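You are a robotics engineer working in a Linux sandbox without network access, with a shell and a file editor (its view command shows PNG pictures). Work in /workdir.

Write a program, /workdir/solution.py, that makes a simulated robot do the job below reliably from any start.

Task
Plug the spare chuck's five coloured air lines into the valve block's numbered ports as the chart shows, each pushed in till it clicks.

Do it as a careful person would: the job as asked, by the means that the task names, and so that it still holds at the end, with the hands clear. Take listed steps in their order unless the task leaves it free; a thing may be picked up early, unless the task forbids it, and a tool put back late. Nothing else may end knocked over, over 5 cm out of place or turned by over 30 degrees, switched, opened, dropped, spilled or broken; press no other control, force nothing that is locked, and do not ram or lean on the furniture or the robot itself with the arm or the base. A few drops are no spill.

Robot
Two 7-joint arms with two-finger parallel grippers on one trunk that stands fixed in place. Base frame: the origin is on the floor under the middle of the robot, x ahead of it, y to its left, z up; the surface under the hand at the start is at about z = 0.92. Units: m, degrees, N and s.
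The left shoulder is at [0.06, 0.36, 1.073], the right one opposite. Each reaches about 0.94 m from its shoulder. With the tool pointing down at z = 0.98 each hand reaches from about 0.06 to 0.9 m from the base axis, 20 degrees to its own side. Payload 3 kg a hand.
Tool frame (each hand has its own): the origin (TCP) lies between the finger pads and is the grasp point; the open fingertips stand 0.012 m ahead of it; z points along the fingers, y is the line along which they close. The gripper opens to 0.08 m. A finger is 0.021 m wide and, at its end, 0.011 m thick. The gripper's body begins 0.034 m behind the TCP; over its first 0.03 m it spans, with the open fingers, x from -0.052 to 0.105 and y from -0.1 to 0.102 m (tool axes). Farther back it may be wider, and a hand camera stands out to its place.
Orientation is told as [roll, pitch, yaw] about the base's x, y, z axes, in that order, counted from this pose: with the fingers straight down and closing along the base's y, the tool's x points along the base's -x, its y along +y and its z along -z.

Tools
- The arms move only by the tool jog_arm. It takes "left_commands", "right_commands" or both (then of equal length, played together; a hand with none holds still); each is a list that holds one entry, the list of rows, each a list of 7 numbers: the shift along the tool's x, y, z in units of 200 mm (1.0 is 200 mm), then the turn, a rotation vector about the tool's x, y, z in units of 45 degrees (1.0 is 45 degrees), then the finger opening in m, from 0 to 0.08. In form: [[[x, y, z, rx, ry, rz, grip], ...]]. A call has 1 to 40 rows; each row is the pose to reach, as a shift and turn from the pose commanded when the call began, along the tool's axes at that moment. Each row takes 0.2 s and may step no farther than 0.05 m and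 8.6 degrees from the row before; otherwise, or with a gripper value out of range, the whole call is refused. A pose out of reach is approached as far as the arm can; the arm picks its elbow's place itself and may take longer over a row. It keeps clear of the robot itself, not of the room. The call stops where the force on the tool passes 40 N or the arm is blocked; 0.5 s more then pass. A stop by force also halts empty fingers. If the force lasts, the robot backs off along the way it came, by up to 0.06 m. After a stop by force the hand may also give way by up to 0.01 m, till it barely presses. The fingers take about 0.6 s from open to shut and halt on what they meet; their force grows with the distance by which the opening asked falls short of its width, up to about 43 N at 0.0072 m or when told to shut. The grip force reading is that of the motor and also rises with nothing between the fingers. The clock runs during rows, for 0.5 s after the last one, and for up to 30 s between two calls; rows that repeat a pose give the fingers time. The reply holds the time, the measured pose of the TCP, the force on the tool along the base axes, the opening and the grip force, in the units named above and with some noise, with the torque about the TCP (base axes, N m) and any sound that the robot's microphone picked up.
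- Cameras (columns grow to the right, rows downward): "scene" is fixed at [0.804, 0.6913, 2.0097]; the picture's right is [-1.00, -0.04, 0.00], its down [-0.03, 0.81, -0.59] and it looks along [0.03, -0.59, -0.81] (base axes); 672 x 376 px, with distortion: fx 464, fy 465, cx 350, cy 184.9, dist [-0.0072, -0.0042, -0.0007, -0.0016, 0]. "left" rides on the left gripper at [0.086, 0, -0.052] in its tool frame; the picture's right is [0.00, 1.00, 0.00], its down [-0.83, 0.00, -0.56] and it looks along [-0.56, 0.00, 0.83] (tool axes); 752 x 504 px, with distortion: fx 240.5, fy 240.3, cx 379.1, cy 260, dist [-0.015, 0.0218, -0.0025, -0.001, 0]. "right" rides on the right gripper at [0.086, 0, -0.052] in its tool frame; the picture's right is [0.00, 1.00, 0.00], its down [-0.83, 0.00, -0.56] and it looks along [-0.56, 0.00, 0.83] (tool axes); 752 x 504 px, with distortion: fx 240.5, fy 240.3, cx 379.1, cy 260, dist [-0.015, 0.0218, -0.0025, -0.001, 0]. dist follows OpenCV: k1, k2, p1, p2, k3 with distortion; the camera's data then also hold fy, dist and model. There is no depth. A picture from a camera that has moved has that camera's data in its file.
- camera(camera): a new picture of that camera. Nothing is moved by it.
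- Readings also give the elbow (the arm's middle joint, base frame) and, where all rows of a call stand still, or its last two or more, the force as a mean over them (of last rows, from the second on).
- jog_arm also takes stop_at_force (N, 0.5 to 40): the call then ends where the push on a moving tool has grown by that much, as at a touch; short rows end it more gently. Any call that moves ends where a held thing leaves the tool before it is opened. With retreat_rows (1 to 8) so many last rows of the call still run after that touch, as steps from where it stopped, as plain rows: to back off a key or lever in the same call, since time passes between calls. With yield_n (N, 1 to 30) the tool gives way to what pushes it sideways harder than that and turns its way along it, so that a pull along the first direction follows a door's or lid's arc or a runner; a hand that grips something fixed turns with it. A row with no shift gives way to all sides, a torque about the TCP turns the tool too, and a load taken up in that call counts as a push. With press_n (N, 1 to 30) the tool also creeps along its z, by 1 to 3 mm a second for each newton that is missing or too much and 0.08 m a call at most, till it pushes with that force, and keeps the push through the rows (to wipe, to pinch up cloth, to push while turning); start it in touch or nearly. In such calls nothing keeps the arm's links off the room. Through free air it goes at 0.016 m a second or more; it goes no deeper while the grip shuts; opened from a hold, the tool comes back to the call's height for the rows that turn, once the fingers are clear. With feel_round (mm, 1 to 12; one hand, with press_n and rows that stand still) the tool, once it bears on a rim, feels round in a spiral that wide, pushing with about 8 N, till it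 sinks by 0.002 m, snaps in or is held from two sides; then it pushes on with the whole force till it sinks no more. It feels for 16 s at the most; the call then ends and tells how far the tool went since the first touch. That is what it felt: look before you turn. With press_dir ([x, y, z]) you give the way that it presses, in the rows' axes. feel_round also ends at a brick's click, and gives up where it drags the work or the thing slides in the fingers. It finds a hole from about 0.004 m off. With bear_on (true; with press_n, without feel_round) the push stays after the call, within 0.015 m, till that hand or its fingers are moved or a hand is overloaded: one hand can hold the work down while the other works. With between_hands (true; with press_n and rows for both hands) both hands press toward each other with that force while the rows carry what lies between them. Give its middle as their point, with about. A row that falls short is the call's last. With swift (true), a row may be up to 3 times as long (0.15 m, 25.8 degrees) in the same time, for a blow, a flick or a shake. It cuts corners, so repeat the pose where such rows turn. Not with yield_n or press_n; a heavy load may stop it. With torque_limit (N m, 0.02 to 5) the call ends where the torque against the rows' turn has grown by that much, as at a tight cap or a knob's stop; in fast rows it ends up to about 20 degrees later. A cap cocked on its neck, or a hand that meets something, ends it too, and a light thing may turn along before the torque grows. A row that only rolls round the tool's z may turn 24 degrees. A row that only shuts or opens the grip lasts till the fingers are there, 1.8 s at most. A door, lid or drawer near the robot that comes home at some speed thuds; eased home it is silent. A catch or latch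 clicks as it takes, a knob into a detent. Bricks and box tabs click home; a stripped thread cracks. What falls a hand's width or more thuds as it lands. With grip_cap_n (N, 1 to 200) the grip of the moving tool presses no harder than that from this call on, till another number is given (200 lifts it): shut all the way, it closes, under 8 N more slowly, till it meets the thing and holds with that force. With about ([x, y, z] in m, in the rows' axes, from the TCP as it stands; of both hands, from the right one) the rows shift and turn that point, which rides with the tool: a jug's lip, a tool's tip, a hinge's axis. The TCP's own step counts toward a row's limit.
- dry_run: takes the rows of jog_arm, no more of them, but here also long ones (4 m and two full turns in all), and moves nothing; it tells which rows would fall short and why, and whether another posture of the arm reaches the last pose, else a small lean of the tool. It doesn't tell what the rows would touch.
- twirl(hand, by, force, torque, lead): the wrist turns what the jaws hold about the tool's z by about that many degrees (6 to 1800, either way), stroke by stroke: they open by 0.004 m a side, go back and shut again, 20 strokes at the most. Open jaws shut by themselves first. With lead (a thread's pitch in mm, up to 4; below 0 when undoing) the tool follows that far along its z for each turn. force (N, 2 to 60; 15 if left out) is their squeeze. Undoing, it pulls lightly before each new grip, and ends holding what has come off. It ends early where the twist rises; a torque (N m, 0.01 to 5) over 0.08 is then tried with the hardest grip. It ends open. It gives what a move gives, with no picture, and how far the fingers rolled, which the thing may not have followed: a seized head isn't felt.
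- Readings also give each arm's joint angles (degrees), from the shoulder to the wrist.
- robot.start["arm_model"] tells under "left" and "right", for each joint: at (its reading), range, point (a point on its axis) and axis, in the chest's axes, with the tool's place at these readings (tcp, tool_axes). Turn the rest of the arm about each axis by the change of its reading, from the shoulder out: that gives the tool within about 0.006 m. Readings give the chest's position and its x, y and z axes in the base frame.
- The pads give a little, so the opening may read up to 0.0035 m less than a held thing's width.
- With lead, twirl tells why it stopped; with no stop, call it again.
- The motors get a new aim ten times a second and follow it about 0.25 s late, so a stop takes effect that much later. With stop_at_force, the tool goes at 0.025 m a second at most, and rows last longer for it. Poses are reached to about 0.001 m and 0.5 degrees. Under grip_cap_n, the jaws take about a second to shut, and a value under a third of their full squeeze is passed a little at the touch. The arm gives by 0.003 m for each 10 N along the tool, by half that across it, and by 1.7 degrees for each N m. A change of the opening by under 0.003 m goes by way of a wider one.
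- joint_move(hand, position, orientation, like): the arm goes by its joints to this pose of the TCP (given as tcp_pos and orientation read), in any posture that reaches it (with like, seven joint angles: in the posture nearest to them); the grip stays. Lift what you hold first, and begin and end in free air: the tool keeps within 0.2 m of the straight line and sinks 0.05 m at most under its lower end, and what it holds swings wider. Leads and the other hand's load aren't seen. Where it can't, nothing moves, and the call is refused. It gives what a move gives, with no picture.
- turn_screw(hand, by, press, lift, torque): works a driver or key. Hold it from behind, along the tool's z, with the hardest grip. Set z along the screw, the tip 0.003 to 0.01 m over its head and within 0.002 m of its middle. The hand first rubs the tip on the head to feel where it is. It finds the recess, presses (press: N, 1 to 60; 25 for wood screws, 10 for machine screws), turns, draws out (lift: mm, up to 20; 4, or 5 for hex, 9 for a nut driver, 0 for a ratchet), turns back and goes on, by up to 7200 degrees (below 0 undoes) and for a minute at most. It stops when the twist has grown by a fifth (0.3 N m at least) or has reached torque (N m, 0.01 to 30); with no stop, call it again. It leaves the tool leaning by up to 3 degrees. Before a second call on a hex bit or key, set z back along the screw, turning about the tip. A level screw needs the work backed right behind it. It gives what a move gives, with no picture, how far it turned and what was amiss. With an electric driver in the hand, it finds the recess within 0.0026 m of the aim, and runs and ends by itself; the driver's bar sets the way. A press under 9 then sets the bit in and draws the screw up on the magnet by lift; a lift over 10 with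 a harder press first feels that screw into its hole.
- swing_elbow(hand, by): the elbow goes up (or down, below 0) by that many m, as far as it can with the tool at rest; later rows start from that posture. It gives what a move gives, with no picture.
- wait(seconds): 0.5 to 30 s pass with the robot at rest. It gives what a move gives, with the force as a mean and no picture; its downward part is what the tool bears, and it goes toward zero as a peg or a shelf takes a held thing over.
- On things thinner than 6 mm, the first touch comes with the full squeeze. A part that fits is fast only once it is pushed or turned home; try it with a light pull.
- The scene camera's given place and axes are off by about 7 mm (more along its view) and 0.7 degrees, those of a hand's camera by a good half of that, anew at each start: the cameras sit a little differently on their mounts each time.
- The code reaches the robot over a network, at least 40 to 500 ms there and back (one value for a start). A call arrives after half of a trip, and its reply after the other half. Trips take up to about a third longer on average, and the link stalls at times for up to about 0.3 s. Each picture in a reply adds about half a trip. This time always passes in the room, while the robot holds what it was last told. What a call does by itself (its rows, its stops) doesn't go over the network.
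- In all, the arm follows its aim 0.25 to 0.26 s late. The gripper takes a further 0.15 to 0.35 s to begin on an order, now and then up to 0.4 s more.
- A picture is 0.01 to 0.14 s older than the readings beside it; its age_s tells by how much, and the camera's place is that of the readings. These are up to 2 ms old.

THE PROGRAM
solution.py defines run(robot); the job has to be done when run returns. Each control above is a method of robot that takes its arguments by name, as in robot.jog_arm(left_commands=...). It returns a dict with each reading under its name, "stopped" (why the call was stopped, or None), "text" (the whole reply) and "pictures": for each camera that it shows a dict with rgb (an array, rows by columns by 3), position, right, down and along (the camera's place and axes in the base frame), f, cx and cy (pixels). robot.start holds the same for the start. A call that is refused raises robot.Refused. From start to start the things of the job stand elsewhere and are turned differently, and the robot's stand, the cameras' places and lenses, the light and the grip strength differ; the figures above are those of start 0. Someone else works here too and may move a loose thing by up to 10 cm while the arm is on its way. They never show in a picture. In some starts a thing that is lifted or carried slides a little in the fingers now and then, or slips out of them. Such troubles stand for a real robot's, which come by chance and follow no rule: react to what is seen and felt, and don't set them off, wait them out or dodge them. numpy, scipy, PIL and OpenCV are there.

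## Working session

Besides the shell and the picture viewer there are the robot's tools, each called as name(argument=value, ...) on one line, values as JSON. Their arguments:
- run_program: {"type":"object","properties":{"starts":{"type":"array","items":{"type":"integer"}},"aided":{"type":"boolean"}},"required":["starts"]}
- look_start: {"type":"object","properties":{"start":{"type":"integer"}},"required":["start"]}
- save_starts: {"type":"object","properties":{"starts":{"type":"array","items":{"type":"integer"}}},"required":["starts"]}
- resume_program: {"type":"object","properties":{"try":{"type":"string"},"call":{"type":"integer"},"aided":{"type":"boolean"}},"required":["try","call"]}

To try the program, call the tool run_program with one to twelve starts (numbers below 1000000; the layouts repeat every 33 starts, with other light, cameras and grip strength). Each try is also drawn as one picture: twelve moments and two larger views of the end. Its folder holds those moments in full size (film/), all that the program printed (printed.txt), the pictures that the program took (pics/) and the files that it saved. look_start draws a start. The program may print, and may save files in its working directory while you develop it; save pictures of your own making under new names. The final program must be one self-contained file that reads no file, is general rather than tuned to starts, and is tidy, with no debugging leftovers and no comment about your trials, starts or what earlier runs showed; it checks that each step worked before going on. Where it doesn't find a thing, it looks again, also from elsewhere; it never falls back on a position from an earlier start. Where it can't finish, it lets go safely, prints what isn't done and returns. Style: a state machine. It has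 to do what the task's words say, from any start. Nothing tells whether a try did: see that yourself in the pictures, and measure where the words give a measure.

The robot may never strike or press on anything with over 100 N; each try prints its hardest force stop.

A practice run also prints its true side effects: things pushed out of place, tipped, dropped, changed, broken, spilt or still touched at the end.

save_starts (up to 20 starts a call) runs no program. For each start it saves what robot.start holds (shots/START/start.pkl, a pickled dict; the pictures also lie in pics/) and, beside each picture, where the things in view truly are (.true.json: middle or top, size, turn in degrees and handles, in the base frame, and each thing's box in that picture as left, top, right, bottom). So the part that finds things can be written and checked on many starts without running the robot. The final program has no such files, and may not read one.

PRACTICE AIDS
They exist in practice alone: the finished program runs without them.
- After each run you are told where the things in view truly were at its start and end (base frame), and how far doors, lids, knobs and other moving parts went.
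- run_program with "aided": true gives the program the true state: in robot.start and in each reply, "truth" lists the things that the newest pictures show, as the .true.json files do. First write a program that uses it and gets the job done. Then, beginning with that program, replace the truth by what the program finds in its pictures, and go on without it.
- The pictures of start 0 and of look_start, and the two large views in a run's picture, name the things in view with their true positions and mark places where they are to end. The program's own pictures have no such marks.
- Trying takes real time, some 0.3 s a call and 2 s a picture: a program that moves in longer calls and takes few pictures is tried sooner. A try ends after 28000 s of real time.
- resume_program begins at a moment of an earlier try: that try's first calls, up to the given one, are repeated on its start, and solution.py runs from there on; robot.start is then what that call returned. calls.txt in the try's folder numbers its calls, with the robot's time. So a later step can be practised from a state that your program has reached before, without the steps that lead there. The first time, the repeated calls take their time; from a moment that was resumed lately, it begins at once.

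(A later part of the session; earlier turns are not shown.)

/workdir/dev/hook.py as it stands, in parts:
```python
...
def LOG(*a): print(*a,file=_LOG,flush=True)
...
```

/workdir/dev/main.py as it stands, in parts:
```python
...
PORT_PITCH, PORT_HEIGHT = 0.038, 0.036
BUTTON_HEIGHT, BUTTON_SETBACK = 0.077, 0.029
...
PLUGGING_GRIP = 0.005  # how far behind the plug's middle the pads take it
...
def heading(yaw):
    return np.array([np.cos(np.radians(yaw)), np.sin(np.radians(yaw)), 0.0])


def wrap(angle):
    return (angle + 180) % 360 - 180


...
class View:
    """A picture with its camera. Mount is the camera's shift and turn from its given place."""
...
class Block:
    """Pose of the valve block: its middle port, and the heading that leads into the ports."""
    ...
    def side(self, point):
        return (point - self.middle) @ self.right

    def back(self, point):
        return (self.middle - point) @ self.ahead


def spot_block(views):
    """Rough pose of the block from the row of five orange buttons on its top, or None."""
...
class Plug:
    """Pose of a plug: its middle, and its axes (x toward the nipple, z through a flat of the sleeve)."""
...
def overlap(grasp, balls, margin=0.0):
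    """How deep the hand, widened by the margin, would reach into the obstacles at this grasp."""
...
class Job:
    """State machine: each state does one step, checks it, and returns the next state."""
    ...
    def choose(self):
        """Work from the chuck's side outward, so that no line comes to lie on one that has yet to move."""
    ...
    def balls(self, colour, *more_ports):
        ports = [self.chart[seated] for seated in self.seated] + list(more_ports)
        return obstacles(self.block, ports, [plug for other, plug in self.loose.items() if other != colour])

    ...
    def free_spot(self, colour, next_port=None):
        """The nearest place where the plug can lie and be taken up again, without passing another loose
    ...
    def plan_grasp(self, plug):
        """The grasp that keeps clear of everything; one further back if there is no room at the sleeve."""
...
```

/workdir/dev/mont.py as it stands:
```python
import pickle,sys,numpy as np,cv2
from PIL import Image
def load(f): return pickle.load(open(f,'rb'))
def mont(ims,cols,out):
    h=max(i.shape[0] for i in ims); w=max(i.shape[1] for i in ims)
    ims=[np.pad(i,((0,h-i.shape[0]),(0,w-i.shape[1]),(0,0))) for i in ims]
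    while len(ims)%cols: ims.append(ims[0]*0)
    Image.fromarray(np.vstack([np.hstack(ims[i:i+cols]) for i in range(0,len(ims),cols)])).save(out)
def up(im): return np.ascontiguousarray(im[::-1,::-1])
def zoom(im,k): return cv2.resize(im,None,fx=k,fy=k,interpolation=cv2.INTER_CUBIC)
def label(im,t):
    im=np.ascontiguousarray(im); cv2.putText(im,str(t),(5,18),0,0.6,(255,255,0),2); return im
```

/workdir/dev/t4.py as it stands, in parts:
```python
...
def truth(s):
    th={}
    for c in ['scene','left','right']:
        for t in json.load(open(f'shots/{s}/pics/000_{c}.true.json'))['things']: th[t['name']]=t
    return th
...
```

```bash
cd /workdir; sed -n 420,885p dev/main.py
```

```text
        def excess(lean):
            spans = []
            for pos, yaw in stations:
                fingers = tool_rot(yaw, lean)[:, 2]
                wrist = pos - 0.207 * fingers - self.shoulder
                along = wrist @ fingers
                spans.append(np.hypot(np.linalg.norm(wrist - along * fingers) - 0.088, along))
            return max(0.0, 0.226 - min(spans), max(spans) - 0.70)

        excesses = {lean: excess(lean) for lean in sorted(range(-15, 24, 2), key=lambda lean: abs(lean - wanted))}
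        return [lean for lean, over in excesses.items() if over == min(excesses.values())]

    def move(self, *path, opening=None, step=0.03, **options):
        """Go through the poses in straight lines. Returns whether the last one was reached unhindered."""
        self.opening = self.opening if opening is None else opening
        poses = [self.aim]
        for goal in path:
            start = poses[-1]
            turn = np.degrees(Rot.from_matrix(start[1].T @ goal[1]).magnitude())
            count = int(max(np.linalg.norm(goal[0] - start[0]) / step, turn / 8)) + 1
            poses += [between(start, goal, (k + 1) / count) for k in range(count)]
        poses = poses[1:] + poses[-1:]
        for first in range(0, len(poses), 40):
            (origin, axes), part = self.aim, poses[first:first + 40]
            rows = [np.r_[axes.T @ (pos - origin) / 0.2, Rot.from_matrix(axes.T @ rot).as_rotvec(degrees=True) / 45,
                          self.opening].tolist() for pos, rot in part]
            self.reply = self.robot.jog_arm(**{f"{self.side}_commands": [rows]}, **options)
            self.clicked |= any(sound in line for line in self.reply["text"].splitlines()
                                if line.startswith("heard") for sound in ("snap", "click"))
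            self.aim = part[-1]
            if self.reply["stopped"] or "press_n" in options:
                self.aim, self.readings = self.pose(), 1
                return False
        # Rows count from the commanded pose, which a stop changes; free moves show where it lies.
        if path and np.linalg.norm(self.read("wrist_force")) < 3:
            short = np.linalg.norm(self.pose()[0] - self.aim[0]) > 0.008
            self.readings = 1 if short else min(self.readings + 1, 10)
            self.aim = between(self.aim, self.pose(), 1 / self.readings)
            return not short
        return True

    def shift(self, by, **options):
        return self.move((self.aim[0] + by, self.aim[1]), **options)


def rod(start, end, radius):
    points = np.linspace(start, end, int(np.linalg.norm(end - start) / 0.004) + 2)
    return np.c_[points, np.full(len(points), radius)]


def obstacles(block, ports, plugs):
    """Balls (x, y, z, radius) along the block, the chuck beside it, the plugs in these ports with their
    hanging lines, and these loose plugs. A hanging line gives way a little, so its radius is below zero."""
    parts = [rod(block.at(-0.1, back, up), block.at(0.1, back, up), 0.002)
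             for back, up in ((0, 0.01), (0, 0.035), (0, 0.06), (-0.021, 0.078))]
    corner = block.at(-0.194, 0.022, 0.062)
    parts += [rod(corner, corner + 0.07 * way, 0.003) for way in (block.ahead, -block.right)]
    for number in ports:
        parts += [rod(block.port(number) - near * block.ahead, block.port(number) - far * block.ahead, radius)
                  for near, far, radius in ((0, 0.017, 0.008), (0.017, 0.038, 0.005), (0.038, 0.09, -0.005))]
    for plug in plugs:
        parts += [rod(plug.centre + near * plug.axis, plug.centre + far * plug.axis, radius)
                  for near, far, radius in ((SLEEVE_FRONT, SLEEVE_REAR, 0.008), (SLEEVE_REAR, -0.06, 0.003))]
    return np.vstack(parts)


def overlap(grasp, balls, margin=0.0):
    """How deep the hand, widened by the margin, would reach into the obstacles at this grasp."""
    x, y, z = ((balls[:, :3] - grasp.pos) @ tool_rot(grasp.yaw, grasp.lean)).T
    fingers = grasp.opening / 2 + np.interp(-z, [-0.012, 0.006, 0.02], [0.011, 0.014, 0.026])
    gaps = [np.maximum(np.maximum(np.abs(x - middle) - depth, np.abs(y) - width) - margin, z - end)
            for middle, depth, width, end in ((0, 0.0105, fingers, 0.012), (0, 0.03, 0.102, -0.034), (-0.03, 0.022, 0.04, -0.046))]
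    return max(0.0, (balls[:, 3] - np.min(gaps, 0)).max())


def grasp_of(plug, block, grip, lean, turn=0):
    """The grasp with the pads so far behind the plug's middle and the fingertips just over its underside."""
    point = plug.centre - grip * plug.axis
    underside = max(point[2] - LYING_HEIGHT, block.bench)
    tilt = np.radians(lean)
    height = underside + 0.0015 + 0.012 * np.cos(tilt) + 0.0105 * abs(np.sin(tilt))
    fingers = tool_rot(plug.yaw + turn, lean)[:, 2]
    opening = (OPENING if grip < PLUG_END else OPENING - 0.006) + 0.0003 * max(0, abs(turn) - 5)
    return Grasp(point + (height - point[2]) / fingers[2] * fingers, plug.yaw + turn, lean, opening, grip)


# ---------------------------------------------------------------------------------------------
# The job


class GiveUp(Exception):
    pass


class Job:
    """State machine: each state does one step, checks it, and returns the next state."""

    def __init__(self, robot):
        self.robot = robot
        self.hand, self.left_hand = Hand(robot, "right"), Hand(robot, "left")
        self.tries = Counter()
        self.block = None
        self.chart = None  # colour: port number
        self.seated = set()
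        self.loose = {}  # colour: pose at the last survey
        self.homes = {}  # colour: the last place where it lay well
        self.balks = Counter()  # colour: how often a grasp has failed since it was last moved
        self.views = []
        self.colour = None  # the plug being worked on
        self.spot = None  # where it is to be laid down; None if it goes to its port
        self.grasp = None
        self.hold = None  # its pose from the TCP, with the hand's heading as x

    def run(self):
        state = self.find_block
        try:
            while state:
                state = state()
        except (GiveUp, self.robot.Refused) as reason:
            self.let_go()
            print(f"Not done: {reason}. Not plugged in: {', '.join(c for c in COLOURS if c not in self.seated)}.")

    def attempt(self, what, limit):
        self.tries[what] += 1
        if self.tries[what] > limit:
            raise GiveUp(f"could not {what}")
        return self.tries[what] - 1

    # ----- States: getting to know the work place

    def find_block(self):
        places = [(0.55, -0.05, 45), (0.42, -0.4, 0), (0.55, -0.25, 20), (0.55, 0.05, 45)]
        attempt = self.attempt("find the valve block", 1 + len(places))
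        if attempt == 0:
            views = [View(self.robot.start["pictures"][side]) for side in ("left", "right")]
        else:
            x, y, yaw = places[attempt - 1]
            self.left_hand.move((LEFT_HAND_REST, tool_rot(0)))
            self.hand.move((np.array([x, y, BENCH_Z + 0.28]), tool_rot(yaw)), opening=0.08)
            views = [self.hand.look()]
        self.block = spot_block(views)
        return self.measure_block if self.block else self.find_block

    def measure_block(self):
        """Look at the ports from all sides; that gives their places and the camera's true mount."""
        self.left_hand.move((LEFT_HAND_REST, tool_rot(0)))
        self.go_over(0, 0.06, 0.25)
        sights, spread = [], 1.0
        for count, (side, up, turn, lean, roll) in enumerate([
                (0, 0.125, 0, 13, 0), (0.02, 0.11, 25, 13, 0), (-0.02, 0.11, -25, 13, 0), (0, 0.115, 0, 13, 18),
                (0, 0.115, 0, 13, -18), (0, 0.12, 0, -9, 0), (0, 0.1, 0, 19, 0)]):
            self.go_over(side, 0.06, up, turn, lean, roll)
            sights += see_ports(self.hand.look(), self.block, 0.015 if count < 2 else 0.006)
            if len(sights) < 3:
                break
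            self.block, self.hand.mount, spread = fit_block(sights, self.block, self.hand.mount)
        if spread > 0.0006:
            self.hand.mount = np.zeros(6)
            return self.find_block
        return self.consult_chart

    def consult_chart(self):
        places = [(-0.39, 0.22, 0.27, 0), (-0.39, 0.13, 0.22, 0), (-0.32, 0.22, 0.24, 25), (-0.44, 0.18, 0.24, -25),
                  (-0.39, 0.26, 0.22, 0), (-0.35, 0.15, 0.36, 0)]
        side, back, up, turn = places[self.attempt("read the chart", len(places))]
        self.go_over(0.08, 0.04, 0.2)
        self.left_hand.move((self.block.at(side, back, up), tool_rot(self.block.yaw + turn, 5)))
        self.chart = read_chart(self.left_hand.look(), self.block)
        if not self.chart:
            return self.consult_chart
        self.left_hand.move((LEFT_HAND_REST, tool_rot(0)))
        return self.survey

    def survey(self):
        """Find every plug that is not in yet, each in a pair of views."""
        self.attempt("finish in a fair number of steps", 45)
        self.loose, self.views = {}, {}
        missing = [colour for colour in COLOURS if colour not in self.seated]
        for side, back, up, lean in ((0.005, 0.06, 0.125, 13), (0.005, 0.05, 0.17, -9), (-0.08, 0.06, 0.15, 1),
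                                     (0.1, 0.06, 0.15, 1), (0.005, 0.09, 0.26, -13)):
            if not missing:
                break
            views = self.look_twice(side, back, up, lean)
            for colour in list(missing):
                plug = find_plug(views, self.block, colour)
                if plug:
                    self.loose[colour], self.views[colour] = self.rested(plug), views
                    missing.remove(colour)
        if missing:
            self.attempt(f"find the {missing[0]} plug", 8)
            return self.choose if self.loose else self.survey
        return self.choose if self.loose else self.inspect

    def choose(self):
        """Work from the chuck's side outward, so that no line comes to lie on one that has yet to move."""
        first = min(self.loose, key=lambda colour: self.block.side(self.loose[colour].centre))
        chain = [first]
        while (under := self.buried_by(chain[-1])) and under not in chain:
            chain.append(under)
        self.colour, self.spot = chain[-1], None
        if under or len(chain) > 2:
            links = zip(chain, chain[1:] + [under])
            shifts = [(colour, self.free_spot(colour, self.chart[over])) for over, colour in links if colour]
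            shifts = [(colour, spot) for colour, spot in shifts if spot]
            if shifts:
                self.colour, self.spot = min(shifts, key=lambda s: np.linalg.norm(s[1].centre - self.loose[s[0]].centre))
        return self.approach

    # ----- States: handling one plug

    def approach(self):
        """Hover over the plug and make sure from close by that it is still there."""
        self.attempt(f"get hold of the {self.colour} plug", 14)
        plug = self.loose[self.colour]
        grasp = self.plan_grasp(plug)
        self.hand.move((self.at_height(grasp.pos, 0.08), tool_rot(grasp.yaw, grasp.lean)), opening=grasp.opening)
        view = self.hand.look()
        seen, explained = fit_plug([view], plug, (4, 4, 0.3, 10, 2, 4))
        if explained < 0.2 or np.linalg.norm(seen.centre - plug.centre) > 0.0035:
            return self.survey
        plug = self.loose[self.colour] = self.rested(fit_plug([view, view, *self.views[self.colour]], plug)[0])
        self.grasp = self.plan_grasp(plug)
        if self.grasp.grip == PLUGGING_GRIP and abs(plug.pitch) < 8:
            self.homes[self.colour] = plug if self.lies_flat(plug) else self.homes.get(self.colour, plug)
        elif not self.spot:
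            self.spot = self.free_spot(self.colour) or self.homes.get(self.colour, plug)
        return self.take

    def take(self):
        hand, grasp, plug = self.hand, self.grasp, self.loose[self.colour]
        rot = tool_rot(grasp.yaw, grasp.lean)
        hand.move((self.at_height(grasp.pos, 0.07), rot), opening=grasp.opening)
        if hand.move((grasp.pos + 0.008 * Z, rot), step=0.01, stop_at_force=8):
            hand.move((grasp.pos, rot), step=0.003, stop_at_force=8)
        too_high = hand.pose()[0][2] - grasp.pos[2]
        if abs(too_high) > 0.0009:
            hand.move((grasp.pos - min(0.5 * too_high, 0.001) * Z, rot), step=0.003, stop_at_force=8)
        if hand.pose()[0][2] - grasp.pos[2] < 0.002:
            hand.move(opening=0.0)
            if self.holding():
                middle = Rot.from_euler("z", -grasp.yaw, degrees=True).apply(plug.centre - hand.pose()[0])
                self.hold = Plug(middle * [1, 0, 1], 0, plug.pitch)
                self.balks[self.colour] = 0
                return self.lay_down if self.spot else self.carry
        self.balks[self.colour] += 1
        return self.withdraw

    def carry(self):
        mouth = self.block.port(self.chart[self.colour])
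        if self.bring(mouth - STAND_OFF * self.block.ahead - self.held(np.zeros(3), self.block.yaw).tip):
            return self.line_up
        return self.put_back

    def line_up(self):
        """See whether the plug has slid in the fingers, and aim its nipple at the port."""
        block, hand = self.block, self.hand
        expected = self.held()
        seen, explained = fit_plug([hand.look()], expected, (4, 0.5, 4, 2, 10, 20))
        slide = seen.tip - expected.tip
        if explained < 0.15 or abs(seen.pitch) > 10 or slide @ block.ahead < -0.008 or np.linalg.norm(slide) > 0.012:
            return self.put_back
        if abs(slide[2]) > 0.0013 or np.linalg.norm(slide) > 0.005 or abs(seen.roll) > 12:
            middle = Rot.from_euler("z", -block.yaw, degrees=True).apply(seen.centre - hand.pose()[0])
            self.hold = Plug(middle * [1, 0, 1], 0, seen.pitch, seen.roll)
        return self.push if self.aim_nipple(0.005) else self.put_back

    def push(self):
        """Push the plug in; if its nipple meets the rim, feel round for the hole."""
        block, hand = self.block, self.hand
        hand.clicked = False
        home = SEAT - PLUG_END
        self.aim_nipple(home - 0.004, 24)
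        for _ in range(3):
            if hand.clicked or not self.holding():
                break
            if block.back(self.held().tip) > home / 2:
                hand.move(press_n=22, feel_round=6, press_dir=(hand.aim[1].T @ block.ahead).tolist())
            else:
                hand.shift(0.008 * block.ahead, step=0.003, stop_at_force=28)
        return self.try_pull if self.holding() else self.withdraw

    def try_pull(self):
        """A plug counts as in if it clicked, or went all the way, and stays at a light pull."""
        block, hand = self.block, self.hand
        went_home = hand.clicked or block.back(self.held().centre) < SEAT + 0.0015
        pushed_to = hand.pose()[0]
        hand.move((pushed_to, hand.aim[1]))
        hand.shift(-0.008 * block.ahead, step=0.002, stop_at_force=6 if hand.clicked else 14)
        if went_home and (pushed_to - hand.pose()[0]) @ block.ahead < 0.004:
            self.seated.add(self.colour)
            hand.move((hand.pose()[0], hand.aim[1]))
            return self.withdraw
        if not self.aim_nipple(STAND_OFF, 22):
            return self.withdraw
        again = self.attempt(f"push the {self.colour} plug home", 8) % 2 == 0
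        return self.line_up if again else self.put_back

    def put_back(self):
        """Lay the plug down where it lay before, to take it anew."""
        self.spot = self.free_spot(self.colour) or self.homes[self.colour]
        return self.lay_down if self.holding() else self.withdraw

    def lay_down(self):
        held = self.held(np.zeros(3), self.block.yaw)
        pos = self.at_height(self.spot.centre, held.resting_height()) - held.centre
        lowest = grasp_of(self.spot, self.block, PLUGGING_GRIP, self.grasp.lean).pos[2]
        pos[2] = max(pos[2], lowest) + 0.0015
        if not self.bring(pos) and self.holding():
            self.attempt(f"lay the {self.colour} plug down", 4)
        return self.withdraw

    def withdraw(self):
        self.hold = None
        self.hand.move(opening=self.grasp.opening)
        self.hand.move((self.at_height(self.hand.aim[0], 0.09) - 0.004 * self.block.ahead, self.hand.aim[1]), step=0.015)
        return self.survey

    def inspect(self):
        """Every port must be covered, by the colour that the chart gives it."""
        views = self.look_twice(0.005, 0.06, 0.125, 13)
        open_ports = {number for view in views for _, number, _ in see_ports(view, self.block, 0.003)}
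        for colour, number in self.chart.items():
            plug = Plug(self.block.port(number) - SEAT * self.block.ahead, self.block.yaw)
            if number in open_ports or not any(looks_like(view, self.block, colour, plug) for view in views):
                self.seated.remove(colour)
        return self.finish if len(self.seated) == len(COLOURS) else self.survey

    def finish(self):
        self.go_over(0, 0.06, 0.22)
        print("Done:", ", ".join(f"{colour} in port {self.chart[colour]}" for colour in sorted(COLOURS, key=self.chart.get)))

    def let_go(self):
        """Set down what the hand holds, open it and lift it clear."""
        try:
            if self.hold and self.holding():
                self.spot = self.homes.get(self.colour, self.spot)
                self.tries.clear()
                self.lay_down()
            self.hand.move(opening=max(self.hand.opening, OPENING))
            self.hand.shift(max(0.0, BENCH_Z + 0.22 - self.hand.aim[0][2]) * Z)
        except self.robot.Refused as reason:
            print("The hand could not be moved clear:", reason)

    # ----- Planning

    def balls(self, colour, *more_ports):
        ports = [self.chart[seated] for seated in self.seated] + list(more_ports)
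        return obstacles(self.block, ports, [plug for other, plug in self.loose.items() if other != colour])

    def rested(self, plug):
        """A plug that is seen about as high as it would rest on the bench does rest on it."""
        gap = plug.centre[2] - self.block.bench - plug.resting_height()
        if gap > 0.002:
            return plug
        level = Plug(plug.centre, plug.yaw, plug.pitch if abs(plug.pitch) > 2.5 else 0.0)
        return Plug(self.at_height(plug.centre, level.resting_height()), level.yaw, level.pitch)

    def lies_flat(self, plug):
        return plug.centre[2] < self.block.bench + LYING_HEIGHT + 0.002

    def has_room(self, plug, balls, margin):
        lean = self.hand.leans([(plug.centre + 0.008 * Z, plug.yaw)])[0]
        return not overlap(grasp_of(plug, self.block, PLUGGING_GRIP, lean), balls, margin)

    def buried_by(self, colour):
        """The loose plug that would be out of reach under this one's line once it is plugged in, if any."""
        number = self.chart[colour]
        line = obstacles(self.block, [number], [])[len(obstacles(self.block, [], [])):]
        under = [other for other, plug in self.loose.items() if other != colour and not self.has_room(plug, line, 0.002)]
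        return min(under, key=lambda other: np.linalg.norm(self.loose[other].centre - self.block.port(number)), default=None)

    def free_spot(self, colour, next_port=None):
        """The nearest place where the plug can lie and be taken up again, without passing another loose
        one. Lines hang toward the chuck, so only the outermost plug is laid on that side of the next port."""
        block = self.block
        origin = self.loose[colour] if next_port else self.homes.get(colour, self.loose[colour])
        now = block.side(origin.centre)
        others = [block.side(plug.centre) for other, plug in self.loose.items() if other != colour]
        low = max([side + 0.032 for side in others if side < now], default=-0.135)
        high = min([side - 0.032 for side in others if side >= now], default=0.17)
        if next_port and (low > -0.135 or next_port > 1):
            low = max(low, block.side(block.port(next_port)))
        spots = [Plug(block.at(side, back, LYING_HEIGHT), block.yaw)
                 for side in np.arange(low, high, 0.002) for back in (0.052, 0.06, 0.068)]
        spots.sort(key=lambda spot: np.linalg.norm(spot.centre - origin.centre))
        balls = self.balls(colour, *filter(None, [next_port]))
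        for margin in (0.012, 0.008, 0.004):
            for spot in spots:
                if self.has_room(spot, balls, margin):
                    return spot
        return None

    def plan_grasp(self, plug):
        """The grasp that keeps clear of everything; one further back if there is no room at the sleeve."""
        block = self.block
        goal = self.spot.centre if self.spot else block.port(self.chart[self.colour]) - 0.015 * block.ahead
        leans = self.hand.leans([(plug.centre - 0.008 * plug.axis + 0.008 * Z, plug.yaw), (goal + 0.008 * Z, block.yaw)])
        balls, balks = self.balls(self.colour), self.balks[self.colour]
        grips = (PLUGGING_GRIP, *REAR_GRIPS)

        def cost(grasp):
            rank = (grips.index(grasp.grip) - max(0, balks - 1)) % len(grips)
            crowding = 4000 * overlap(grasp, balls) + 700 * overlap(grasp, balls, 0.003 + 0.002 * balks)
            return crowding + 6 * bool(rank) + 2 * rank + 0.1 * abs(grasp.yaw - plug.yaw) + 0.1 * abs(grasp.lean - LEAN)

        return min((grasp_of(plug, block, grip, lean, turn)
                    for grip, lean, turn in product(grips, leans[:10], range(-15, 16, 5))), key=cost)

    # ----- Moving

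    def at_height(self, point, up):
        return np.array([point[0], point[1], self.block.bench + up])

    def go_over(self, side, back, up, turn=0, lean=LEAN, roll=0):
        pos, yaw = self.block.at(side, back, up), self.block.yaw + turn
        self.hand.move((pos, tool_rot(yaw, self.hand.leans([(pos, yaw)], lean)[0], roll)))

    def look_twice(self, side, back, up, lean):
        views = []
        for way in (-1, 1):
            self.go_over(side + 0.025 * way, back, up, 18 * way, lean)
            views.append(self.hand.look())
        return views

    def holding(self):
        width = self.hand.read("finger_gap")
        return (0.01 if self.grasp.grip < PLUG_END else 0.001) < width < 0.018

    def held(self, tcp=None, yaw=None):
        """Pose of the held plug with the hand at this place and heading, or else where it is now."""
        if tcp is None:
            tcp, yaw = self.hand.pose()[0], float(self.hand.read("orientation")[2])
        middle = tcp + Rot.from_euler("z", yaw, degrees=True).apply(self.hold.centre)
        return Plug(middle, yaw, self.hold.pitch, self.hold.roll)

    def bring(self, pos):
        """Lift the plug over what lies between, turn it toward the block, carry it and lower it to pos."""
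        block, hand = self.block, self.hand
        start, rot = hand.aim[0], tool_rot(block.yaw, self.grasp.lean)
        left, right = sorted((block.side(start), block.side(pos)))

        def crossed(points):
            return any(left - 0.025 < block.side(point) < right + 0.025 for point in points)

        up = LYING_HEIGHT + 0.008
        if crossed(plug.centre for colour, plug in self.loose.items() if colour != self.colour):
            up = PORT_HEIGHT
        if crossed(block.port(self.chart[colour]) for colour in self.seated) or abs(wrap(self.held().yaw - block.yaw)) > 25:
            up = OVER_LINES
        up = max(up - self.hold.centre[2], start[2] - block.bench, pos[2] - block.bench)
        for path, force in (([(self.at_height(start, up), hand.aim[1])], 15),
                            ([(self.at_height(start, up), rot), (self.at_height(pos, up), rot)], 15), ([(pos, rot)], 8)):
            if not (hand.move(*path, step=0.005, stop_at_force=force) and self.holding()):
                return False
        return True

    def aim_nipple(self, back, force=10):
        """Move the nipple, on the port's axis, to so far before the face."""
        block = self.block
        pos = block.port(self.chart[self.colour]) - back * block.ahead - self.held(np.zeros(3), block.yaw).tip
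        arrived = self.hand.move((pos, tool_rot(block.yaw, self.grasp.lean)), step=0.004, stop_at_force=force)
        return arrived and self.holding()


def run(robot):
    Job(robot).run()
```

```bash
cd /workdir; cat dev/hook.py; cat dev/lg; cat dev/top.py; ls runs | tail -20; ls shots/0 shots/0/pics; cat shots/0/pics/*right.true.json | head -120
```

```text
# ---- dev hook
import pickle as _pk
np.set_printoptions(suppress=True,precision=4,linewidth=220)
_LOG=open('log.txt','w')
def LOG(*a): print(*a,file=_LOG,flush=True)
class Spy:
    def __init__(s,r):
        s.r=r; s.start=r.start; s.Refused=r.Refused; s.n=0; s.truth={}; s.last=dict(r.start); s.rec=[]; s.note(r.start)
    def note(s,rep):
        for t in rep.get('truth',[]):
            old=s.truth.get(t['name'])
            if old and 'line' not in t['name'] and (np.linalg.norm(np.subtract(old['centre'],t['centre']))>0.0025):
                LOG('      moved',t['name'],old['centre'],'->',t['centre'],t.get('yaw'),t.get('tilt'))
            s.truth[t['name']]=t
    def __getattr__(s,name):
        def call(**kw):
            rep=getattr(s.r,name)(**kw); s.n+=1
            if name=='camera':
                LOG(f'#{s.n} camera',kw['camera'])
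                s.rec.append(dict(n=s.n,cam=kw['camera'],truth=rep.get('truth'),last={k:v for k,v in s.last.items() if k not in('pictures','truth','arm_model','text')}))
                _pk.dump(s.rec,open('rec.pkl','wb'))
            elif name=='dry_run': LOG(f'#{s.n} dry',rep['text'])
            else:
                s.last=rep
                h='left' if 'left_commands' in kw or kw.get('hand')=='left' else 'right'
                extra=[l for l in rep['text'].split('\n') if not l.startswith(('t:','stops so far','left_','right_','chest','right joints','left joints'))]
                LOG(f'#{s.n} t{rep["t"]}',name[:4],h[0],rep[h+'_tcp_pos'],rep[h+'_orientation'],'F',rep[h+'_wrist_force'],'T',rep[h+'_wrist_torque'],'gap',rep[h+'_finger_gap'],rep[h+'_finger_force'],'j4',rep[h+'_joint angles'][3],[e[:110] for e in extra if e] or '',{k:v for k,v in kw.items() if 'commands' not in k} or '')
            s.note(rep)
            return rep
        return call
_run=run
def run(robot):
    global SPY
    SPY=Spy(robot)
    _run(SPY)
#!/bin/bash
grep -E "SURVEY|JOB|DESCENT|HAND|LOST|SLID|RESULT|stopped|heard|STATE|NOTE" $1/log.txt | sed -E "s/np.float64\(([^)]*)\)/\1/g; s/stopped in row ([0-9]+) \(right hand\): the force on the tool /STOP \1 /; s/changed by as much.*//" | cut -c1-${2:-200}
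import sys,json,glob; sys.path.insert(0,'dev')
from mont import *; from core1 import *
def pics(run,cam='right'):
    """call number -> pic dict, with record"""
    rec=[r for r in load(run+'/rec.pkl') if r['cam']==cam]
    fs=sorted(glob.glob(f'{run}/pics/*_{cam}.png'),key=lambda f:int(f.split('/')[-1].split('_')[0]))[1:]
    out={}
    for r,f in zip(rec,fs):
        out[r['n']]=(f,r)
    return out
def getpic(f):
    p=json.load(open(f[:-4]+'.json')); p['rgb']=np.array(Image.open(f).convert('RGB')); return p
def surveys(run):
    L=open(run+'/log.txt').read().split('\n'); out=[]; n=None
    for l in L:
        if l.startswith('#') and 'camera' in l: n=int(l.split()[0][1:])
        if l.startswith('SURVEY'): out.append(n)
    return out
if __name__=='__main__':
    run=sys.argv[1]; P=pics(run); ns=[int(a) for a in sys.argv[2:]] or surveys(run)[:9]
    ims=[label(up(getpic(P[n][0])['rgb'])[140:,100:640].copy(),n) for n in ns]
    mont(ims,3,'v/a.png')
003_start3
004_start3
005_start3
006_start3
007_start1
007_start25
007_start4
008_start1
009_start0
009_start12
009_start25
009_start31
010_start0
010_start31
shots/0:
pics
start.pkl

shots/0/pics:
000_left.json
000_left.png
000_left.true.json
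000_right.json
000_right.png
000_right.true.json
000_scene.json
000_scene.png
000_scene.true.json
{"time_s": 0.0, "things": [{"name": "yellow air line", "centre": [0.556, 0.082, 0.923], "corners": [[0.565, 0.164, 0.928], [0.507, 0.096, 0.922], [0.582, 0.029, 0.922], [0.631, 0.067, 0.927]], "top_z": 0.928, "box": [547, 46, 692, 181]}, {"name": "yellow air plug", "centre": [0.647, 0.082, 0.927], "size": [0.016, 0.014, 0.046], "yaw": -45.0, "tilt": 90, "foot_top_z": [0.92, 0.934], "box": [561, 178, 580, 205]}, {"name": "blue air line", "centre": [0.552, 0.062, 0.923], "corners": [[0.556, 0.173, 0.928], [0.496, 0.103, 0.922], [0.588, -0.012, 0.922], [0.649, 0.035, 0.927]], "top_z": 0.928, "box": [512, 27, 712, 194]}, {"name": "blue air plug", "centre": [0.664, 0.051, 0.927], "size": [0.016, 0.014, 0.046], "yaw": -43.0, "tilt": 90, "foot_top_z": [0.92, 0.934], "box": [534, 191, 554, 215]}, {"name": "white air line", "centre": [0.558, 0.042, 0.923], "corners": [[0.547, 0.182, 0.928], [0.484, 0.102, 0.922], [0.625, -0.047, 0.922], [0.685, -0.001, 0.927]], "top_z": 0.928, "box": [479, 6, 735, 218]}, {"name": "white air plug", "centre": [0.699, 0.016, 0.927], "size": [0.016, 0.014, 0.046], "yaw": -39.0, "tilt": 90, "foot_top_z": [0.92, 0.934], "box": [501, 215, 522, 235]}, {"name": "red air line", "centre": [0.56, 0.028, 0.923], "corners": [[0.538, 0.191, 0.928], [0.462, 0.103, 0.922], [0.626, -0.075, 0.922], [0.715, -0.023, 0.927]], "top_z": 0.928, "box": [457, -39, 766, 236]}, {"name": "red air plug", "centre": [0.73, -0.007, 0.927], "size": [0.016, 0.014, 0.046], "yaw": -44.0, "tilt": 90, "foot_top_z": [0.92, 0.934], "box": [482, 233, 500, 252]}, {"name": "green air line", "centre": [0.557, 0.007, 0.923], "corners": [[0.529, 0.2, 0.928], [0.447, 0.105, 0.922], [0.651, -0.125,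 0.922], [0.732, -0.061, 0.927]], "top_z": 0.928, "box": [421, -80, 799, 245]}, {"name": "green air plug", "centre": [0.747, -0.046, 0.927], "size": [0.016, 0.014, 0.046], "yaw": -44.0, "tilt": 90, "foot_top_z": [0.92, 0.934], "box": [456, 242, 474, 262]}, {"name": "port chart", "centre": [0.391, 0.232, 0.987], "size": [0.21, 0.097, 0.134], "yaw": -45.0, "tilt": 0, "foot_top_z": [0.92, 1.054], "box": [758, -171, 1018, 30]}, {"name": "finished parts tray", "centre": [0.629, 0.417, 0.935], "size": [0.24, 0.17, 0.03], "yaw": -45.0, "tilt": 0, "foot_top_z": [0.92, 0.95], "box": [711, 95, 925, 272]}, {"name": "finished workpiece", "centre": [0.792, 0.283, 0.933], "size": [0.102, 0.049, 0.026], "yaw": 35.0, "tilt": 0, "foot_top_z": [0.92, 0.946], "box": [627, 244, 683, 305]}, {"name": "nail brush", "centre": [0.792, 0.141, 0.937], "size": [0.095, 0.036, 0.034], "yaw": -45.0, "tilt": 0, "foot_top_z": [0.92, 0.954], "box": [543, 260, 610, 301]}, {"name": "hex key", "centre": [0.898, 0.035, 0.922], "size": [0.095, 0.036, 0.005], "yaw": -35.0, "tilt": 0, "foot_top_z": [0.92, 0.925], "handles": [[0.881, 0.029, 0.922]], "box": [468, 310, 487, 332]}]}
```

```bash
cd /workdir; cat >> dev/hook.py <<'EOF'

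def _rel(j,p): 
    b=j.block
    return f"({(b.side(p.centre)/PORT_PITCH+3):.2f},{b.back(p.centre)*1000:.0f},{(p.centre[2]-b.bench)*1000:.1f} y{wrap(p.yaw-b.yaw):.0f} p{p.pitch:.0f})"
def _err(c,p):
    t=SPY.truth.get(c+' air plug')
    return '' if t is None else str(np.round((p.centre-np.array(t['centre']))*1000,1))
def _wrapstate(name):
    f=getattr(Job,name)
    def g(s):
        LOG('STATE',name,s.colour or '', 'spot '+_rel(s,s.spot) if s.spot and name in('approach','lay_down') else '', 'hold %s p%.1f r%.1f'%(np.round(s.hold.centre*1000,1),s.hold.pitch,s.hold.roll) if s.hold else '')
        if name=='take':
            gr=s.grasp; LOG('NOTE grasp grip',gr.grip,'turn %.0f'%(gr.yaw-s.loose[s.colour].yaw),'lean',gr.lean,'overlap %.1f %.1f'%(1000*overlap(gr,s.balls(s.colour)),1000*overlap(gr,s.balls(s.colour),0.003)),_rel(s,s.loose[s.colour]),'err',_err(s.colour,s.loose[s.colour]),gr.pos)
        r=f(s)
        if name=='survey':
            LOG('SURVEY',' '.join(c[0].upper()+_rel(s,p) for c,p in s.loose.items()),'seated',sorted(s.seated))
            LOG('   errs',' '.join(c[0].upper()+_err(c,p) for c,p in s.loose.items()))
        if name=='measure_block':
            _pk.dump(dict(middle=s.block.middle,yaw=s.block.yaw,mount=s.hand.mount),open('cal.pkl','wb'))
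            LOG('NOTE block',s.block.middle,round(s.block.yaw,2))
        if name=='consult_chart': LOG('NOTE chart',s.chart)
        return r
    g.__name__=name
    setattr(Job,name,g)
for _n in 'find_block measure_block consult_chart survey choose approach take carry line_up push try_pull put_back lay_down withdraw inspect finish let_go'.split():
    if hasattr(Job,_n): _wrapstate(_n)
_fit=fit_plug
def fit_plug(views,plug,*a,**k):
    r=_fit(views,plug,*a,**k)
    if a: LOG('NOTE fit',len(views),'d',np.round((r[0].centre-plug.centre)*1000,1),'tip d',np.round((r[0].tip-plug.tip)*1000,1),'p %.1f r %.1f'%(r[0].pitch,r[0].roll),'expl %.2f'%r[1])
    return r
EOF
cat > dev/t14.py <<'EOF'
import sys,json,glob,pickle,time; sys.path.insert(0,'dev')
import numpy as np
from main import *
B=pickle.load(open('dev/blocks.pkl','rb'))
print(type(B), list(B.items())[:1] if isinstance(B,dict) else B[:1])
s=pickle.load(open('shots/0/start.pkl','rb')); print(s.keys())
for c in ('left','right','scene'):
    print([ (t['name'],t['centre'],t.get('yaw')) for t in json.load(open(f'shots/0/pics/000_{c}.true.json'))['things']])
EOF
python dev/t14.py
```

```text
<class 'dict'> [(0, (array([0.7404439, 0.0518439, 0.997    ]), 0.7853981633974483))]
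dict_keys(['stopped', 'text', 't', 'left_tcp_pos', 'left_orientation', 'left_wrist_force', 'left_wrist_torque', 'left_finger_gap', 'left_finger_force', 'left_joint angles', 'left_elbow', 'right_tcp_pos', 'right_orientation', 'right_wrist_force', 'right_wrist_torque', 'right_finger_gap', 'right_finger_force', 'right_joint angles', 'right_elbow', 'chest position', 'chest axes', 'pictures', 'arm_model'])
[('yellow air line', [0.556, 0.082, 0.923], None), ('yellow air plug', [0.647, 0.082, 0.927], -45.0), ('blue air line', [0.552, 0.062, 0.923], None), ('blue air plug', [0.664, 0.051, 0.927], -43.0), ('white air line', [0.558, 0.042, 0.923], None), ('white air plug', [0.699, 0.016, 0.927], -39.0), ('red air line', [0.56, 0.028, 0.923], None), ('red air plug', [0.73, -0.007, 0.927], -44.0), ('green air line', [0.557, 0.007, 0.923], None), ('green air plug', [0.747, -0.046, 0.927], -44.0), ('port chart', [0.391, 0.232, 0.987], -45.0), ('finished parts tray', [0.629, 0.417, 0.935], -45.0), ('finished workpiece', [0.792, 0.283, 0.933], 35.0), ('nail brush', [0.792, 0.141, 0.937], -45.0), ('hex key', [0.898, 0.035, 0.922], -35.0)]
[('yellow air line', [0.556, 0.082, 0.923], None), ('yellow air plug', [0.647, 0.082, 0.927], -45.0), ('blue air line', [0.552, 0.062, 0.923], None), ('blue air plug', [0.664, 0.051, 0.927], -43.0), ('white air line', [0.558, 0.042, 0.923], None), ('white air plug', [0.699, 0.016, 0.927], -39.0), ('red air line', [0.56, 0.028, 0.923], None), ('red air plug', [0.73, -0.007, 0.927], -44.0), ('green air line', [0.557, 0.007, 0.923], None), ('green air plug', [0.747, -0.046, 0.927], -44.0), ('port chart', [0.391, 0.232, 0.987], -45.0), ('finished parts tray', [0.629, 0.417, 0.935], -45.0), ('finished workpiece', [0.792, 0.283, 0.933], 35.0), ('nail brush',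 [0.792, 0.141, 0.937], -45.0), ('hex key', [0.898, 0.035, 0.922], -35.0)]
[('yellow air line', [0.556, 0.082, 0.923], None), ('yellow air plug', [0.647, 0.082, 0.927], -45.0), ('blue air line', [0.552, 0.062, 0.923], None), ('blue air plug', [0.664, 0.051, 0.927], -43.0), ('white air line', [0.558, 0.042, 0.923], None), ('white air plug', [0.699, 0.016, 0.927], -39.0), ('red air line', [0.56, 0.028, 0.923], None), ('red air plug', [0.73, -0.007, 0.927], -44.0), ('green air line', [0.557, 0.007, 0.923], None), ('green air plug', [0.747, -0.046, 0.927], -44.0), ('port chart', [0.391, 0.232, 0.987], -45.0), ('finished parts tray', [0.629, 0.417, 0.935], -45.0), ('finished workpiece', [0.792, 0.283, 0.933], 35.0), ('nail brush', [0.792, 0.141, 0.937], -45.0), ('hex key', [0.898, 0.035, 0.922], -35.0)]
```

```bash
cd /workdir; cat > dev/t14.py <<'EOF'
import sys,json,glob,pickle,time; sys.path.insert(0,'dev')
import numpy as np
from main import *
B=pickle.load(open('dev/blocks.pkl','rb'))
class R:
    def __init__(s,n): s.start=pickle.load(open(f'shots/{n}/start.pkl','rb'))
def job(n):
    j=Job(R(n)); c,yaw=B[n]; ah=heading(np.degrees(yaw))
    j.block=Block(c-BUTTON_SETBACK*ah+(PORT_HEIGHT-BUTTON_HEIGHT)*Z,np.degrees(yaw))
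    j.chart=dict(blue=1,yellow=2,green=3,white=4,red=5)
    for cam in ('left','right','scene'):
        for t in json.load(open(f'shots/{n}/pics/000_{cam}.true.json'))['things']:
            if 'plug' in t['name']: j.loose[t['name'].split()[0]]=Plug(t['centre'],t['yaw']+90)
    for c,p in j.loose.items():
        if abs(wrap(p.yaw-j.block.yaw))>90: j.loose[c]=Plug(p.centre,wrap(p.yaw+180))
    return j
def rel(j,p):
    b=j.block
    return f"({(b.side(p.centre)/PORT_PITCH+3):.2f},{b.back(p.centre)*1000:.0f},{wrap(p.yaw-b.yaw):.0f})"
if __name__=='__main__':
  for n in map(int,sys.argv[1:]) if sys.argv[1:] else range(33):
    j=job(n); out=[]; t0=time.process_time()
    print(n,' '.join(c[0].upper()+rel(j,p) for c,p in j.loose.items()))
    for k in range(14):
        if not j.loose: break
        j.choose(); c=j.colour; p=j.loose[c]
        g=j.plan_grasp(p); o=overlap(g,j.balls(c))*1000; o3=overlap(g,j.balls(c),0.003)*1000
        if g.grip==PLUGGING_GRIP: j.homes[c]=p
        elif not j.spot: j.spot=j.free_spot(c) or j.homes.get(c,p)
        s=c[0].upper()+('>'+rel(j,j.spot)[:-3]+')' if j.spot else '')
        if g.grip!=PLUGGING_GRIP: s+=f' REAR{g.grip}'
        if o3>0 or g.yaw!=p.yaw: s+=f'[t{g.yaw-p.yaw:.0f} l{g.lean} o{o:.0f}/{o3:.0f}]'
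        out.append(s)
        if j.spot: j.loose[c]=j.spot
        else: j.seated.add(c); del j.loose[c]
    print('     ',' '.join(out),f'{time.process_time()-t0:.1f}s')
EOF
python dev/t14.py
```

```text
0 Y(0.70,16,0) B(1.59,26,2) W(2.90,26,6) R(3.90,20,1) G(4.94,36,1)
      Y>(-0.18,60)[t0 l15 o0/1] B[t0 l9 o0/0] W>(3.00,52)[t-5 l7 o0/0] Y R>(3.95,52) G>(5.42,52) G>(6.16,60) R W G 0.6s
1 Y(1.17,35,2) B(2.23,70,-4) W(3.22,50,-4) R(4.20,48,-6) G(5.38,35,1)
      Y>(-0.18,60) B Y G>(6.20,60) R W G 0.4s
2 Y(0.88,48,-3) B(1.78,37,2) W(2.97,18,0) R(3.93,20,1) G(5.11,44,-7)
      Y>(-0.18,60)[t0 l7 o0/0] B W>(2.95,52) Y G>(6.21,60) R[t0 l13 o0/0] W G 0.5s
3 Y(0.13,58,-7) B(1.68,14,0) W(2.81,48,2) R(3.86,30,-5) G(5.60,51,0)
      Y>(-0.18,60)[t5 l3 o0/0] B>(1.66,52) REAR0.016 B G>(6.21,60) R>(5.05,60)[t5 l7 o0/0] W Y R G 0.6s
4 Y(-0.08,26,2) B(1.61,37,1) W(2.53,47,6) R(3.84,37,4) G(5.61,40,-4)
      Y>(-0.18,68) REAR0.036 B R>(4.16,60) W>(3.05,60) Y G>(6.16,60) R W G 0.7s
5 Y(1.00,19,7) B(2.00,37,3) W(3.08,27,0) R(4.01,14,4) G(5.70,57,7)
      Y>(-0.18,60)[t-10 l15 o0/0] B G>(6.16,60) W>(3.11,60) Y R>(4.26,52) REAR0.016 R W G 0.6s
6 Y(-0.01,22,2) B(1.96,16,0) W(3.04,45,5) R(4.06,21,0) G(5.33,31,0)
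      Y>(-0.18,60) REAR0.026[t5 l5 o0/0] B>(1.87,52) REAR0.016 B Y G>(6.16,60) R W[t5 l5 o0/0] G 0.4s
7 Y(0.59,37,7) B(1.86,45,-1) W(3.03,23,3) R(4.04,20,-3) G(6.05,19,-3)
      Y>(-0.18,60) B G>(6.42,52)[t5 l13 o0/0] W>(3.05,60) Y R[t5 l15 o0/0] W G 0.5s
8 Y(0.79,55,-3) B(2.10,41,4) W(3.04,42,-3) R(4.11,24,-2) G(5.13,47,3)
      Y>(-0.18,60) B W>(3.05,60) Y R>(4.11,60) G>(6.21,60) R W G 0.6s
9 Y(0.66,42,-2) B(1.79,52,-7) W(2.69,28,0) R(3.84,59,-5) G(5.08,26,-6)
      G>(5.42,52)[t5 l7 o0/0] G>(6.16,60) R>(5.05,60) W[t0 l7 o0/1] Y>(-0.18,60)[t5 l7 o0/0] B Y R G 0.7s
10 Y(0.60,27,1) B(1.55,32,-6) W(2.49,40,-3) R(3.68,31,4) G(5.49,56,-3)
      Y>(-0.18,60)[t5 l15 o0/2] B G>(6.16,60) R>(5.05,60) W Y R G 0.6s
11 Y(0.77,16,4) B(2.01,30,0) W(3.07,53,-7) R(4.12,31,3) G(5.81,23,5)
      Y>(-0.18,60)[t-5 l15 o0/1] B Y R>(4.44,52) G>(6.44,52) R W G 0.5s
12 Y(0.75,16,-6) B(1.91,10,1) W(2.80,12,2) R(3.77,12,0) G(5.37,17,5)
      Y>(-0.18,60)[t5 l15 o0/1] B>(1.82,52) REAR0.016 G>(6.16,60)[t0 l15 o0/1] R>(5.05,60) REAR0.016 W>(2.97,52) REAR0.016 B Y W R G 0.6s
13 Y(0.32,48,4) B(1.82,52,-2) W(2.90,25,-4) R(3.90,51,-3) G(5.56,46,1)
      G>(6.16,60) R>(5.05,60) W[t5 l9 o0/0] Y>(-0.18,60) B Y R G 0.6s
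14 Y(0.46,30,-1) B(1.87,17,5) W(3.27,29,0) R(4.25,37,-6) G(5.24,29,1)
      Y>(-0.18,60)[t5 l15 o0/3] B[t-5 l15 o0/0] Y G>(6.20,60) R W G 0.4s
15 Y(0.90,11,3) B(2.09,43,3) W(3.00,46,6) R(4.08,38,3) G(5.68,16,0)
      Y>(-0.18,60) REAR0.016[t0 l15 o0/0] B Y G>(6.42,52)[t0 l15 o0/1] R W G 0.4s
16 Y(0.65,23,6) B(2.12,38,-1) W(3.12,11,6) R(4.04,26,-3) G(5.95,9,-1)
      Y>(-0.18,60)[t-10 l7 o0/3] B R>(4.95,52)[t0 l11 o0/0] W>(3.13,52) REAR0.016[t-5 l11 o0/0] Y W G>(6.11,52) REAR0.016 R G 0.5s
17 Y(0.24,24,4) B(1.76,32,7) W(2.95,52,-3) R(3.96,25,1) G(6.15,29,6)
      Y>(-0.18,60) REAR0.016[t0 l13 o0/0] B[t-5 l7 o0/0] Y G>(6.42,52) R W G 0.3s
18 Y(1.08,43,6) B(2.18,28,2) W(3.18,17,-1) R(4.15,6,-3) G(5.75,24,3)
      Y>(-0.18,60) B G>(6.42,52) W>(3.16,60)[t0 l15 o0/2] Y R>(4.32,52) REAR0.026 R W G 0.6s
19 Y(0.97,42,-3) B(1.96,37,-7) W(2.94,34,2) R(3.93,48,-3) G(5.98,12,-2)
      Y>(-0.18,60) B W>(2.95,52) Y R>(5.00,52) W G[t15 l15 o0/3] R 0.6s
20 Y(1.07,21,-5) B(2.00,45,-1) W(3.08,26,0) R(4.07,37,-1) G(5.16,56,-6)
      Y>(-0.18,60) B W>(3.11,52) Y G>(6.21,60) R W G 0.5s
21 Y(0.51,19,-3) B(1.57,18,-1) W(2.62,10,-1) R(3.86,37,6) G(5.59,12,2)
      Y>(-0.18,60) REAR0.016[t10 l15 o0/0] B W>(2.95,52) REAR0.016 Y R>(4.16,60) G>(6.42,52) REAR0.016 R W G 0.6s
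22 Y(-0.03,43,0) B(1.89,11,-5) W(3.04,43,-4) R(4.01,33,-2) G(4.96,10,-5)
      Y>(-0.18,60)[t5 l7 o0/0] B>(1.87,52) REAR0.016[t5 l11 o0/0] B W>(3.05,52) Y R>(4.00,52) G>(5.42,52) REAR0.016[t5 l11 o0/0] G>(6.16,60) R W G 0.7s
23 Y(0.26,16,-4) B(1.55,23,-3) W(3.07,21,5) R(4.02,9,-4) G(5.62,24,0)
      Y>(-0.18,60) REAR0.026[t10 l7 o0/0] B W>(3.05,52)[t-5 l11 o0/0] Y G>(6.42,52) R>(4.21,52) REAR0.016[t5 l13 o0/0] R W G 0.6s
24 Y(0.14,15,-4) B(1.69,17,-5) W(2.73,34,-4) R(3.94,10,-2) G(5.85,12,-5)
      Y>(-0.18,60) REAR0.026[t10 l9 o0/0] B[t5 l15 o0/0] W>(2.95,52) Y G>(6.42,52) REAR0.016[t5 l9 o0/0] R>(4.11,52) REAR0.016[t0 l15 o0/0] R W G 0.6s
25 Y(0.17,15,7) B(1.64,26,-3) W(2.74,42,5) R(4.02,27,6) G(5.74,43,-5)
      Y>(-0.18,60) REAR0.016[t0 l17 o0/2] B W>(3.05,60) Y G>(6.16,60) R W G 0.5s
26 Y(0.49,53,-1) B(1.83,19,3) W(2.80,20,2) R(4.19,41,1) G(5.25,41,3)
      Y>(-0.18,60) B[t-5 l15 o0/0] G>(6.19,60) R>(5.05,60) W[t0 l15 o0/1] Y R G 0.5s
27 Y(0.92,13,-7) B(1.90,24,-4) W(2.82,28,1) R(3.92,27,2) G(5.79,33,-7)
      Y>(-0.18,68) REAR0.026[t0 l-1 o3/3] B[t5 l7 o0/2] G>(6.16,60) W>(3.05,68)[t0 l1 o2/3] Y R W G 0.5s
28 Y(0.18,25,0) B(1.89,22,4) W(2.94,39,-1) R(3.97,23,-1) G(5.10,21,-5)
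      Y>(-0.18,60) REAR0.016[t5 l11 o0/0] B[t-5 l11 o0/0] W>(2.95,52) Y R>(4.05,60) G>(5.42,52)[t5 l11 o0/0] G>(6.16,60) R W G 0.6s
29 Y(0.79,43,1) B(1.73,35,-6) W(2.80,16,-4) R(3.91,17,-6) G(5.34,19,3)
      G>(6.21,60) R>(5.11,60)[t5 l15 o0/1] W[t5 l15 o0/3] Y>(-0.18,60) B Y R G 0.6s
30 Y(0.59,31,-6) B(1.83,55,0) W(2.73,34,-1) R(3.96,52,-3) G(5.15,25,-7)
      W>(2.99,52)[t0 l7 o0/0] Y>(-0.18,60)[t10 l15 o0/1] B Y G>(5.44,52)[t5 l9 o0/0] G>(6.16,60) R W G 0.5s
31 Y(0.32,14,-6) B(2.27,11,-2) W(3.22,17,-2) R(4.24,13,0) G(5.32,49,-2)
      Y>(-0.55,60) REAR0.036[t10 l3 o0/0] B>(2.08,52) REAR0.016[t0 l11 o0/1] G>(6.19,60) W>(3.24,60) REAR0.026 B Y R>(4.39,52) REAR0.016[t0 l7 o0/0] R W G 0.6s
32 Y(0.00,30,6) B(1.97,29,-1) W(3.03,28,-1) R(3.97,36,3) G(5.66,50,-1)
      Y>(-0.18,60)[t0 l15 o0/1] B G>(6.16,60) W>(3.00,52) Y R W G 0.6s
```

```bash
cd /workdir; cat > dev/t15.py <<'EOF'
import sys; sys.path.insert(0,'dev')
from t14 import *
for n in range(0,33,4):
    s=R(n).start
    b=spot_block([View(s['pictures'][k]) for k in ('left','right')])
    print(n,B[n],None if b is None else (b.middle.round(4),round(b.yaw,1)))
EOF
python dev/t15.py; grep -l blocks.pkl dev/*.py; grep -n -B8 -A3 "blocks.pkl" dev/t[1-8].py | head -60
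```

```text
0 (array([0.7404439, 0.0518439, 0.997    ]), 0.7853981633974483) (array([0.7397, 0.0538, 0.956 ]), np.float64(44.2))
4 (array([ 0.45925, -0.44095,  0.997  ]), 0) (array([ 0.46  , -0.4411,  0.956 ]), np.float64(-0.0))
8 (array([0.7398439, 0.1232439, 0.997    ]), 0.7853981633974483) (array([0.7404, 0.1224, 0.956 ]), np.float64(45.4))
12 (array([ 0.7461439, -0.0246561,  0.997    ]), 0.7853981633974483) (array([ 0.7466, -0.0251,  0.956 ]), np.float64(45.0))
16 (array([ 0.7012939, -0.0540561,  0.997    ]), 0.7853981633974483) (array([ 0.7044, -0.0532,  0.956 ]), np.float64(44.6))
20 (array([0.7059439, 0.0872439, 0.997    ]), 0.7853981633974483) (array([0.7064, 0.0877, 0.956 ]), np.float64(45.0))
24 (array([ 0.7041439, -0.0534561,  0.997    ]), 0.7853981633974483) (array([ 0.7079, -0.0584,  0.956 ]), np.float64(45.0))
28 (array([ 0.50785, -0.44125,  0.997  ]), 0) (array([ 0.5035, -0.4378,  0.956 ]), np.float64(-0.0))
32 (array([ 0.56575, -0.391  ,  0.997  ]), 0) (array([ 0.5644, -0.3958,  0.956 ]), np.float64(-0.0))
dev/t14.py
dev/t5.py
dev/t6.py
dev/t5.py-32-        P,w=buttons(View(d['pictures'][h])); b=row(P,w)
dev/t5.py-33-        if b: R.append(b)
dev/t5.py-34-        print(s,h,len(P),None if b is None else (round(float(b[0])),b[1][:2],round(np.degrees(np.arctan2(b[2][1],b[2][0]))%180-90,1)),end=' | ')
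dev/t5.py-35-    c=np.mean([b[1] for b in R],0); yaw=0 if T['white air plug']['yaw']<-70 else np.pi/4
dev/t5.py-36-    f=np.array([np.cos(yaw),np.sin(yaw),0]); r=np.cross(f,Z); o=c-0.029*f
dev/t5.py-37-    out[s]=(o,yaw)
dev/t5.py-38-    P=np.array([T[k+' air plug']['centre'] for k in COL])-o
dev/t5.py-39-    print('\n      lane',np.round(P@r/PITCH+3,2),'back',np.round(-P@f*1000),'chart',np.round((T['port chart']['centre']-o)@np.array([r,f]).T,3),round(T['port chart']['yaw']+90-np.degrees(yaw)),'brush',np.round((T.get('finished parts tray')['centre']-o)@np.array([r,f]).T,3))
dev/t5.py:40:  pickle.dump(out,open('dev/blocks.pkl','wb'))
--
dev/t6.py-1-import sys,json,time; sys.path.insert(0,'dev')
dev/t6.py-2-from t4 import *
dev/t6.py-3-from base import tool_rot
dev/t6.py:4:B=pickle.load(open('dev/blocks.pkl','rb'))
dev/t6.py-5-def D(p,R,hand):
dev/t6.py-6-    S=np.array([0.06,0.36 if hand=='l' else -0.36,1.073]); z=R[:,2]; W=p-0.207*z-S
dev/t6.py-7-    return np.hypot(np.linalg.norm(W-z*(W@z))-0.088,W@z)
```

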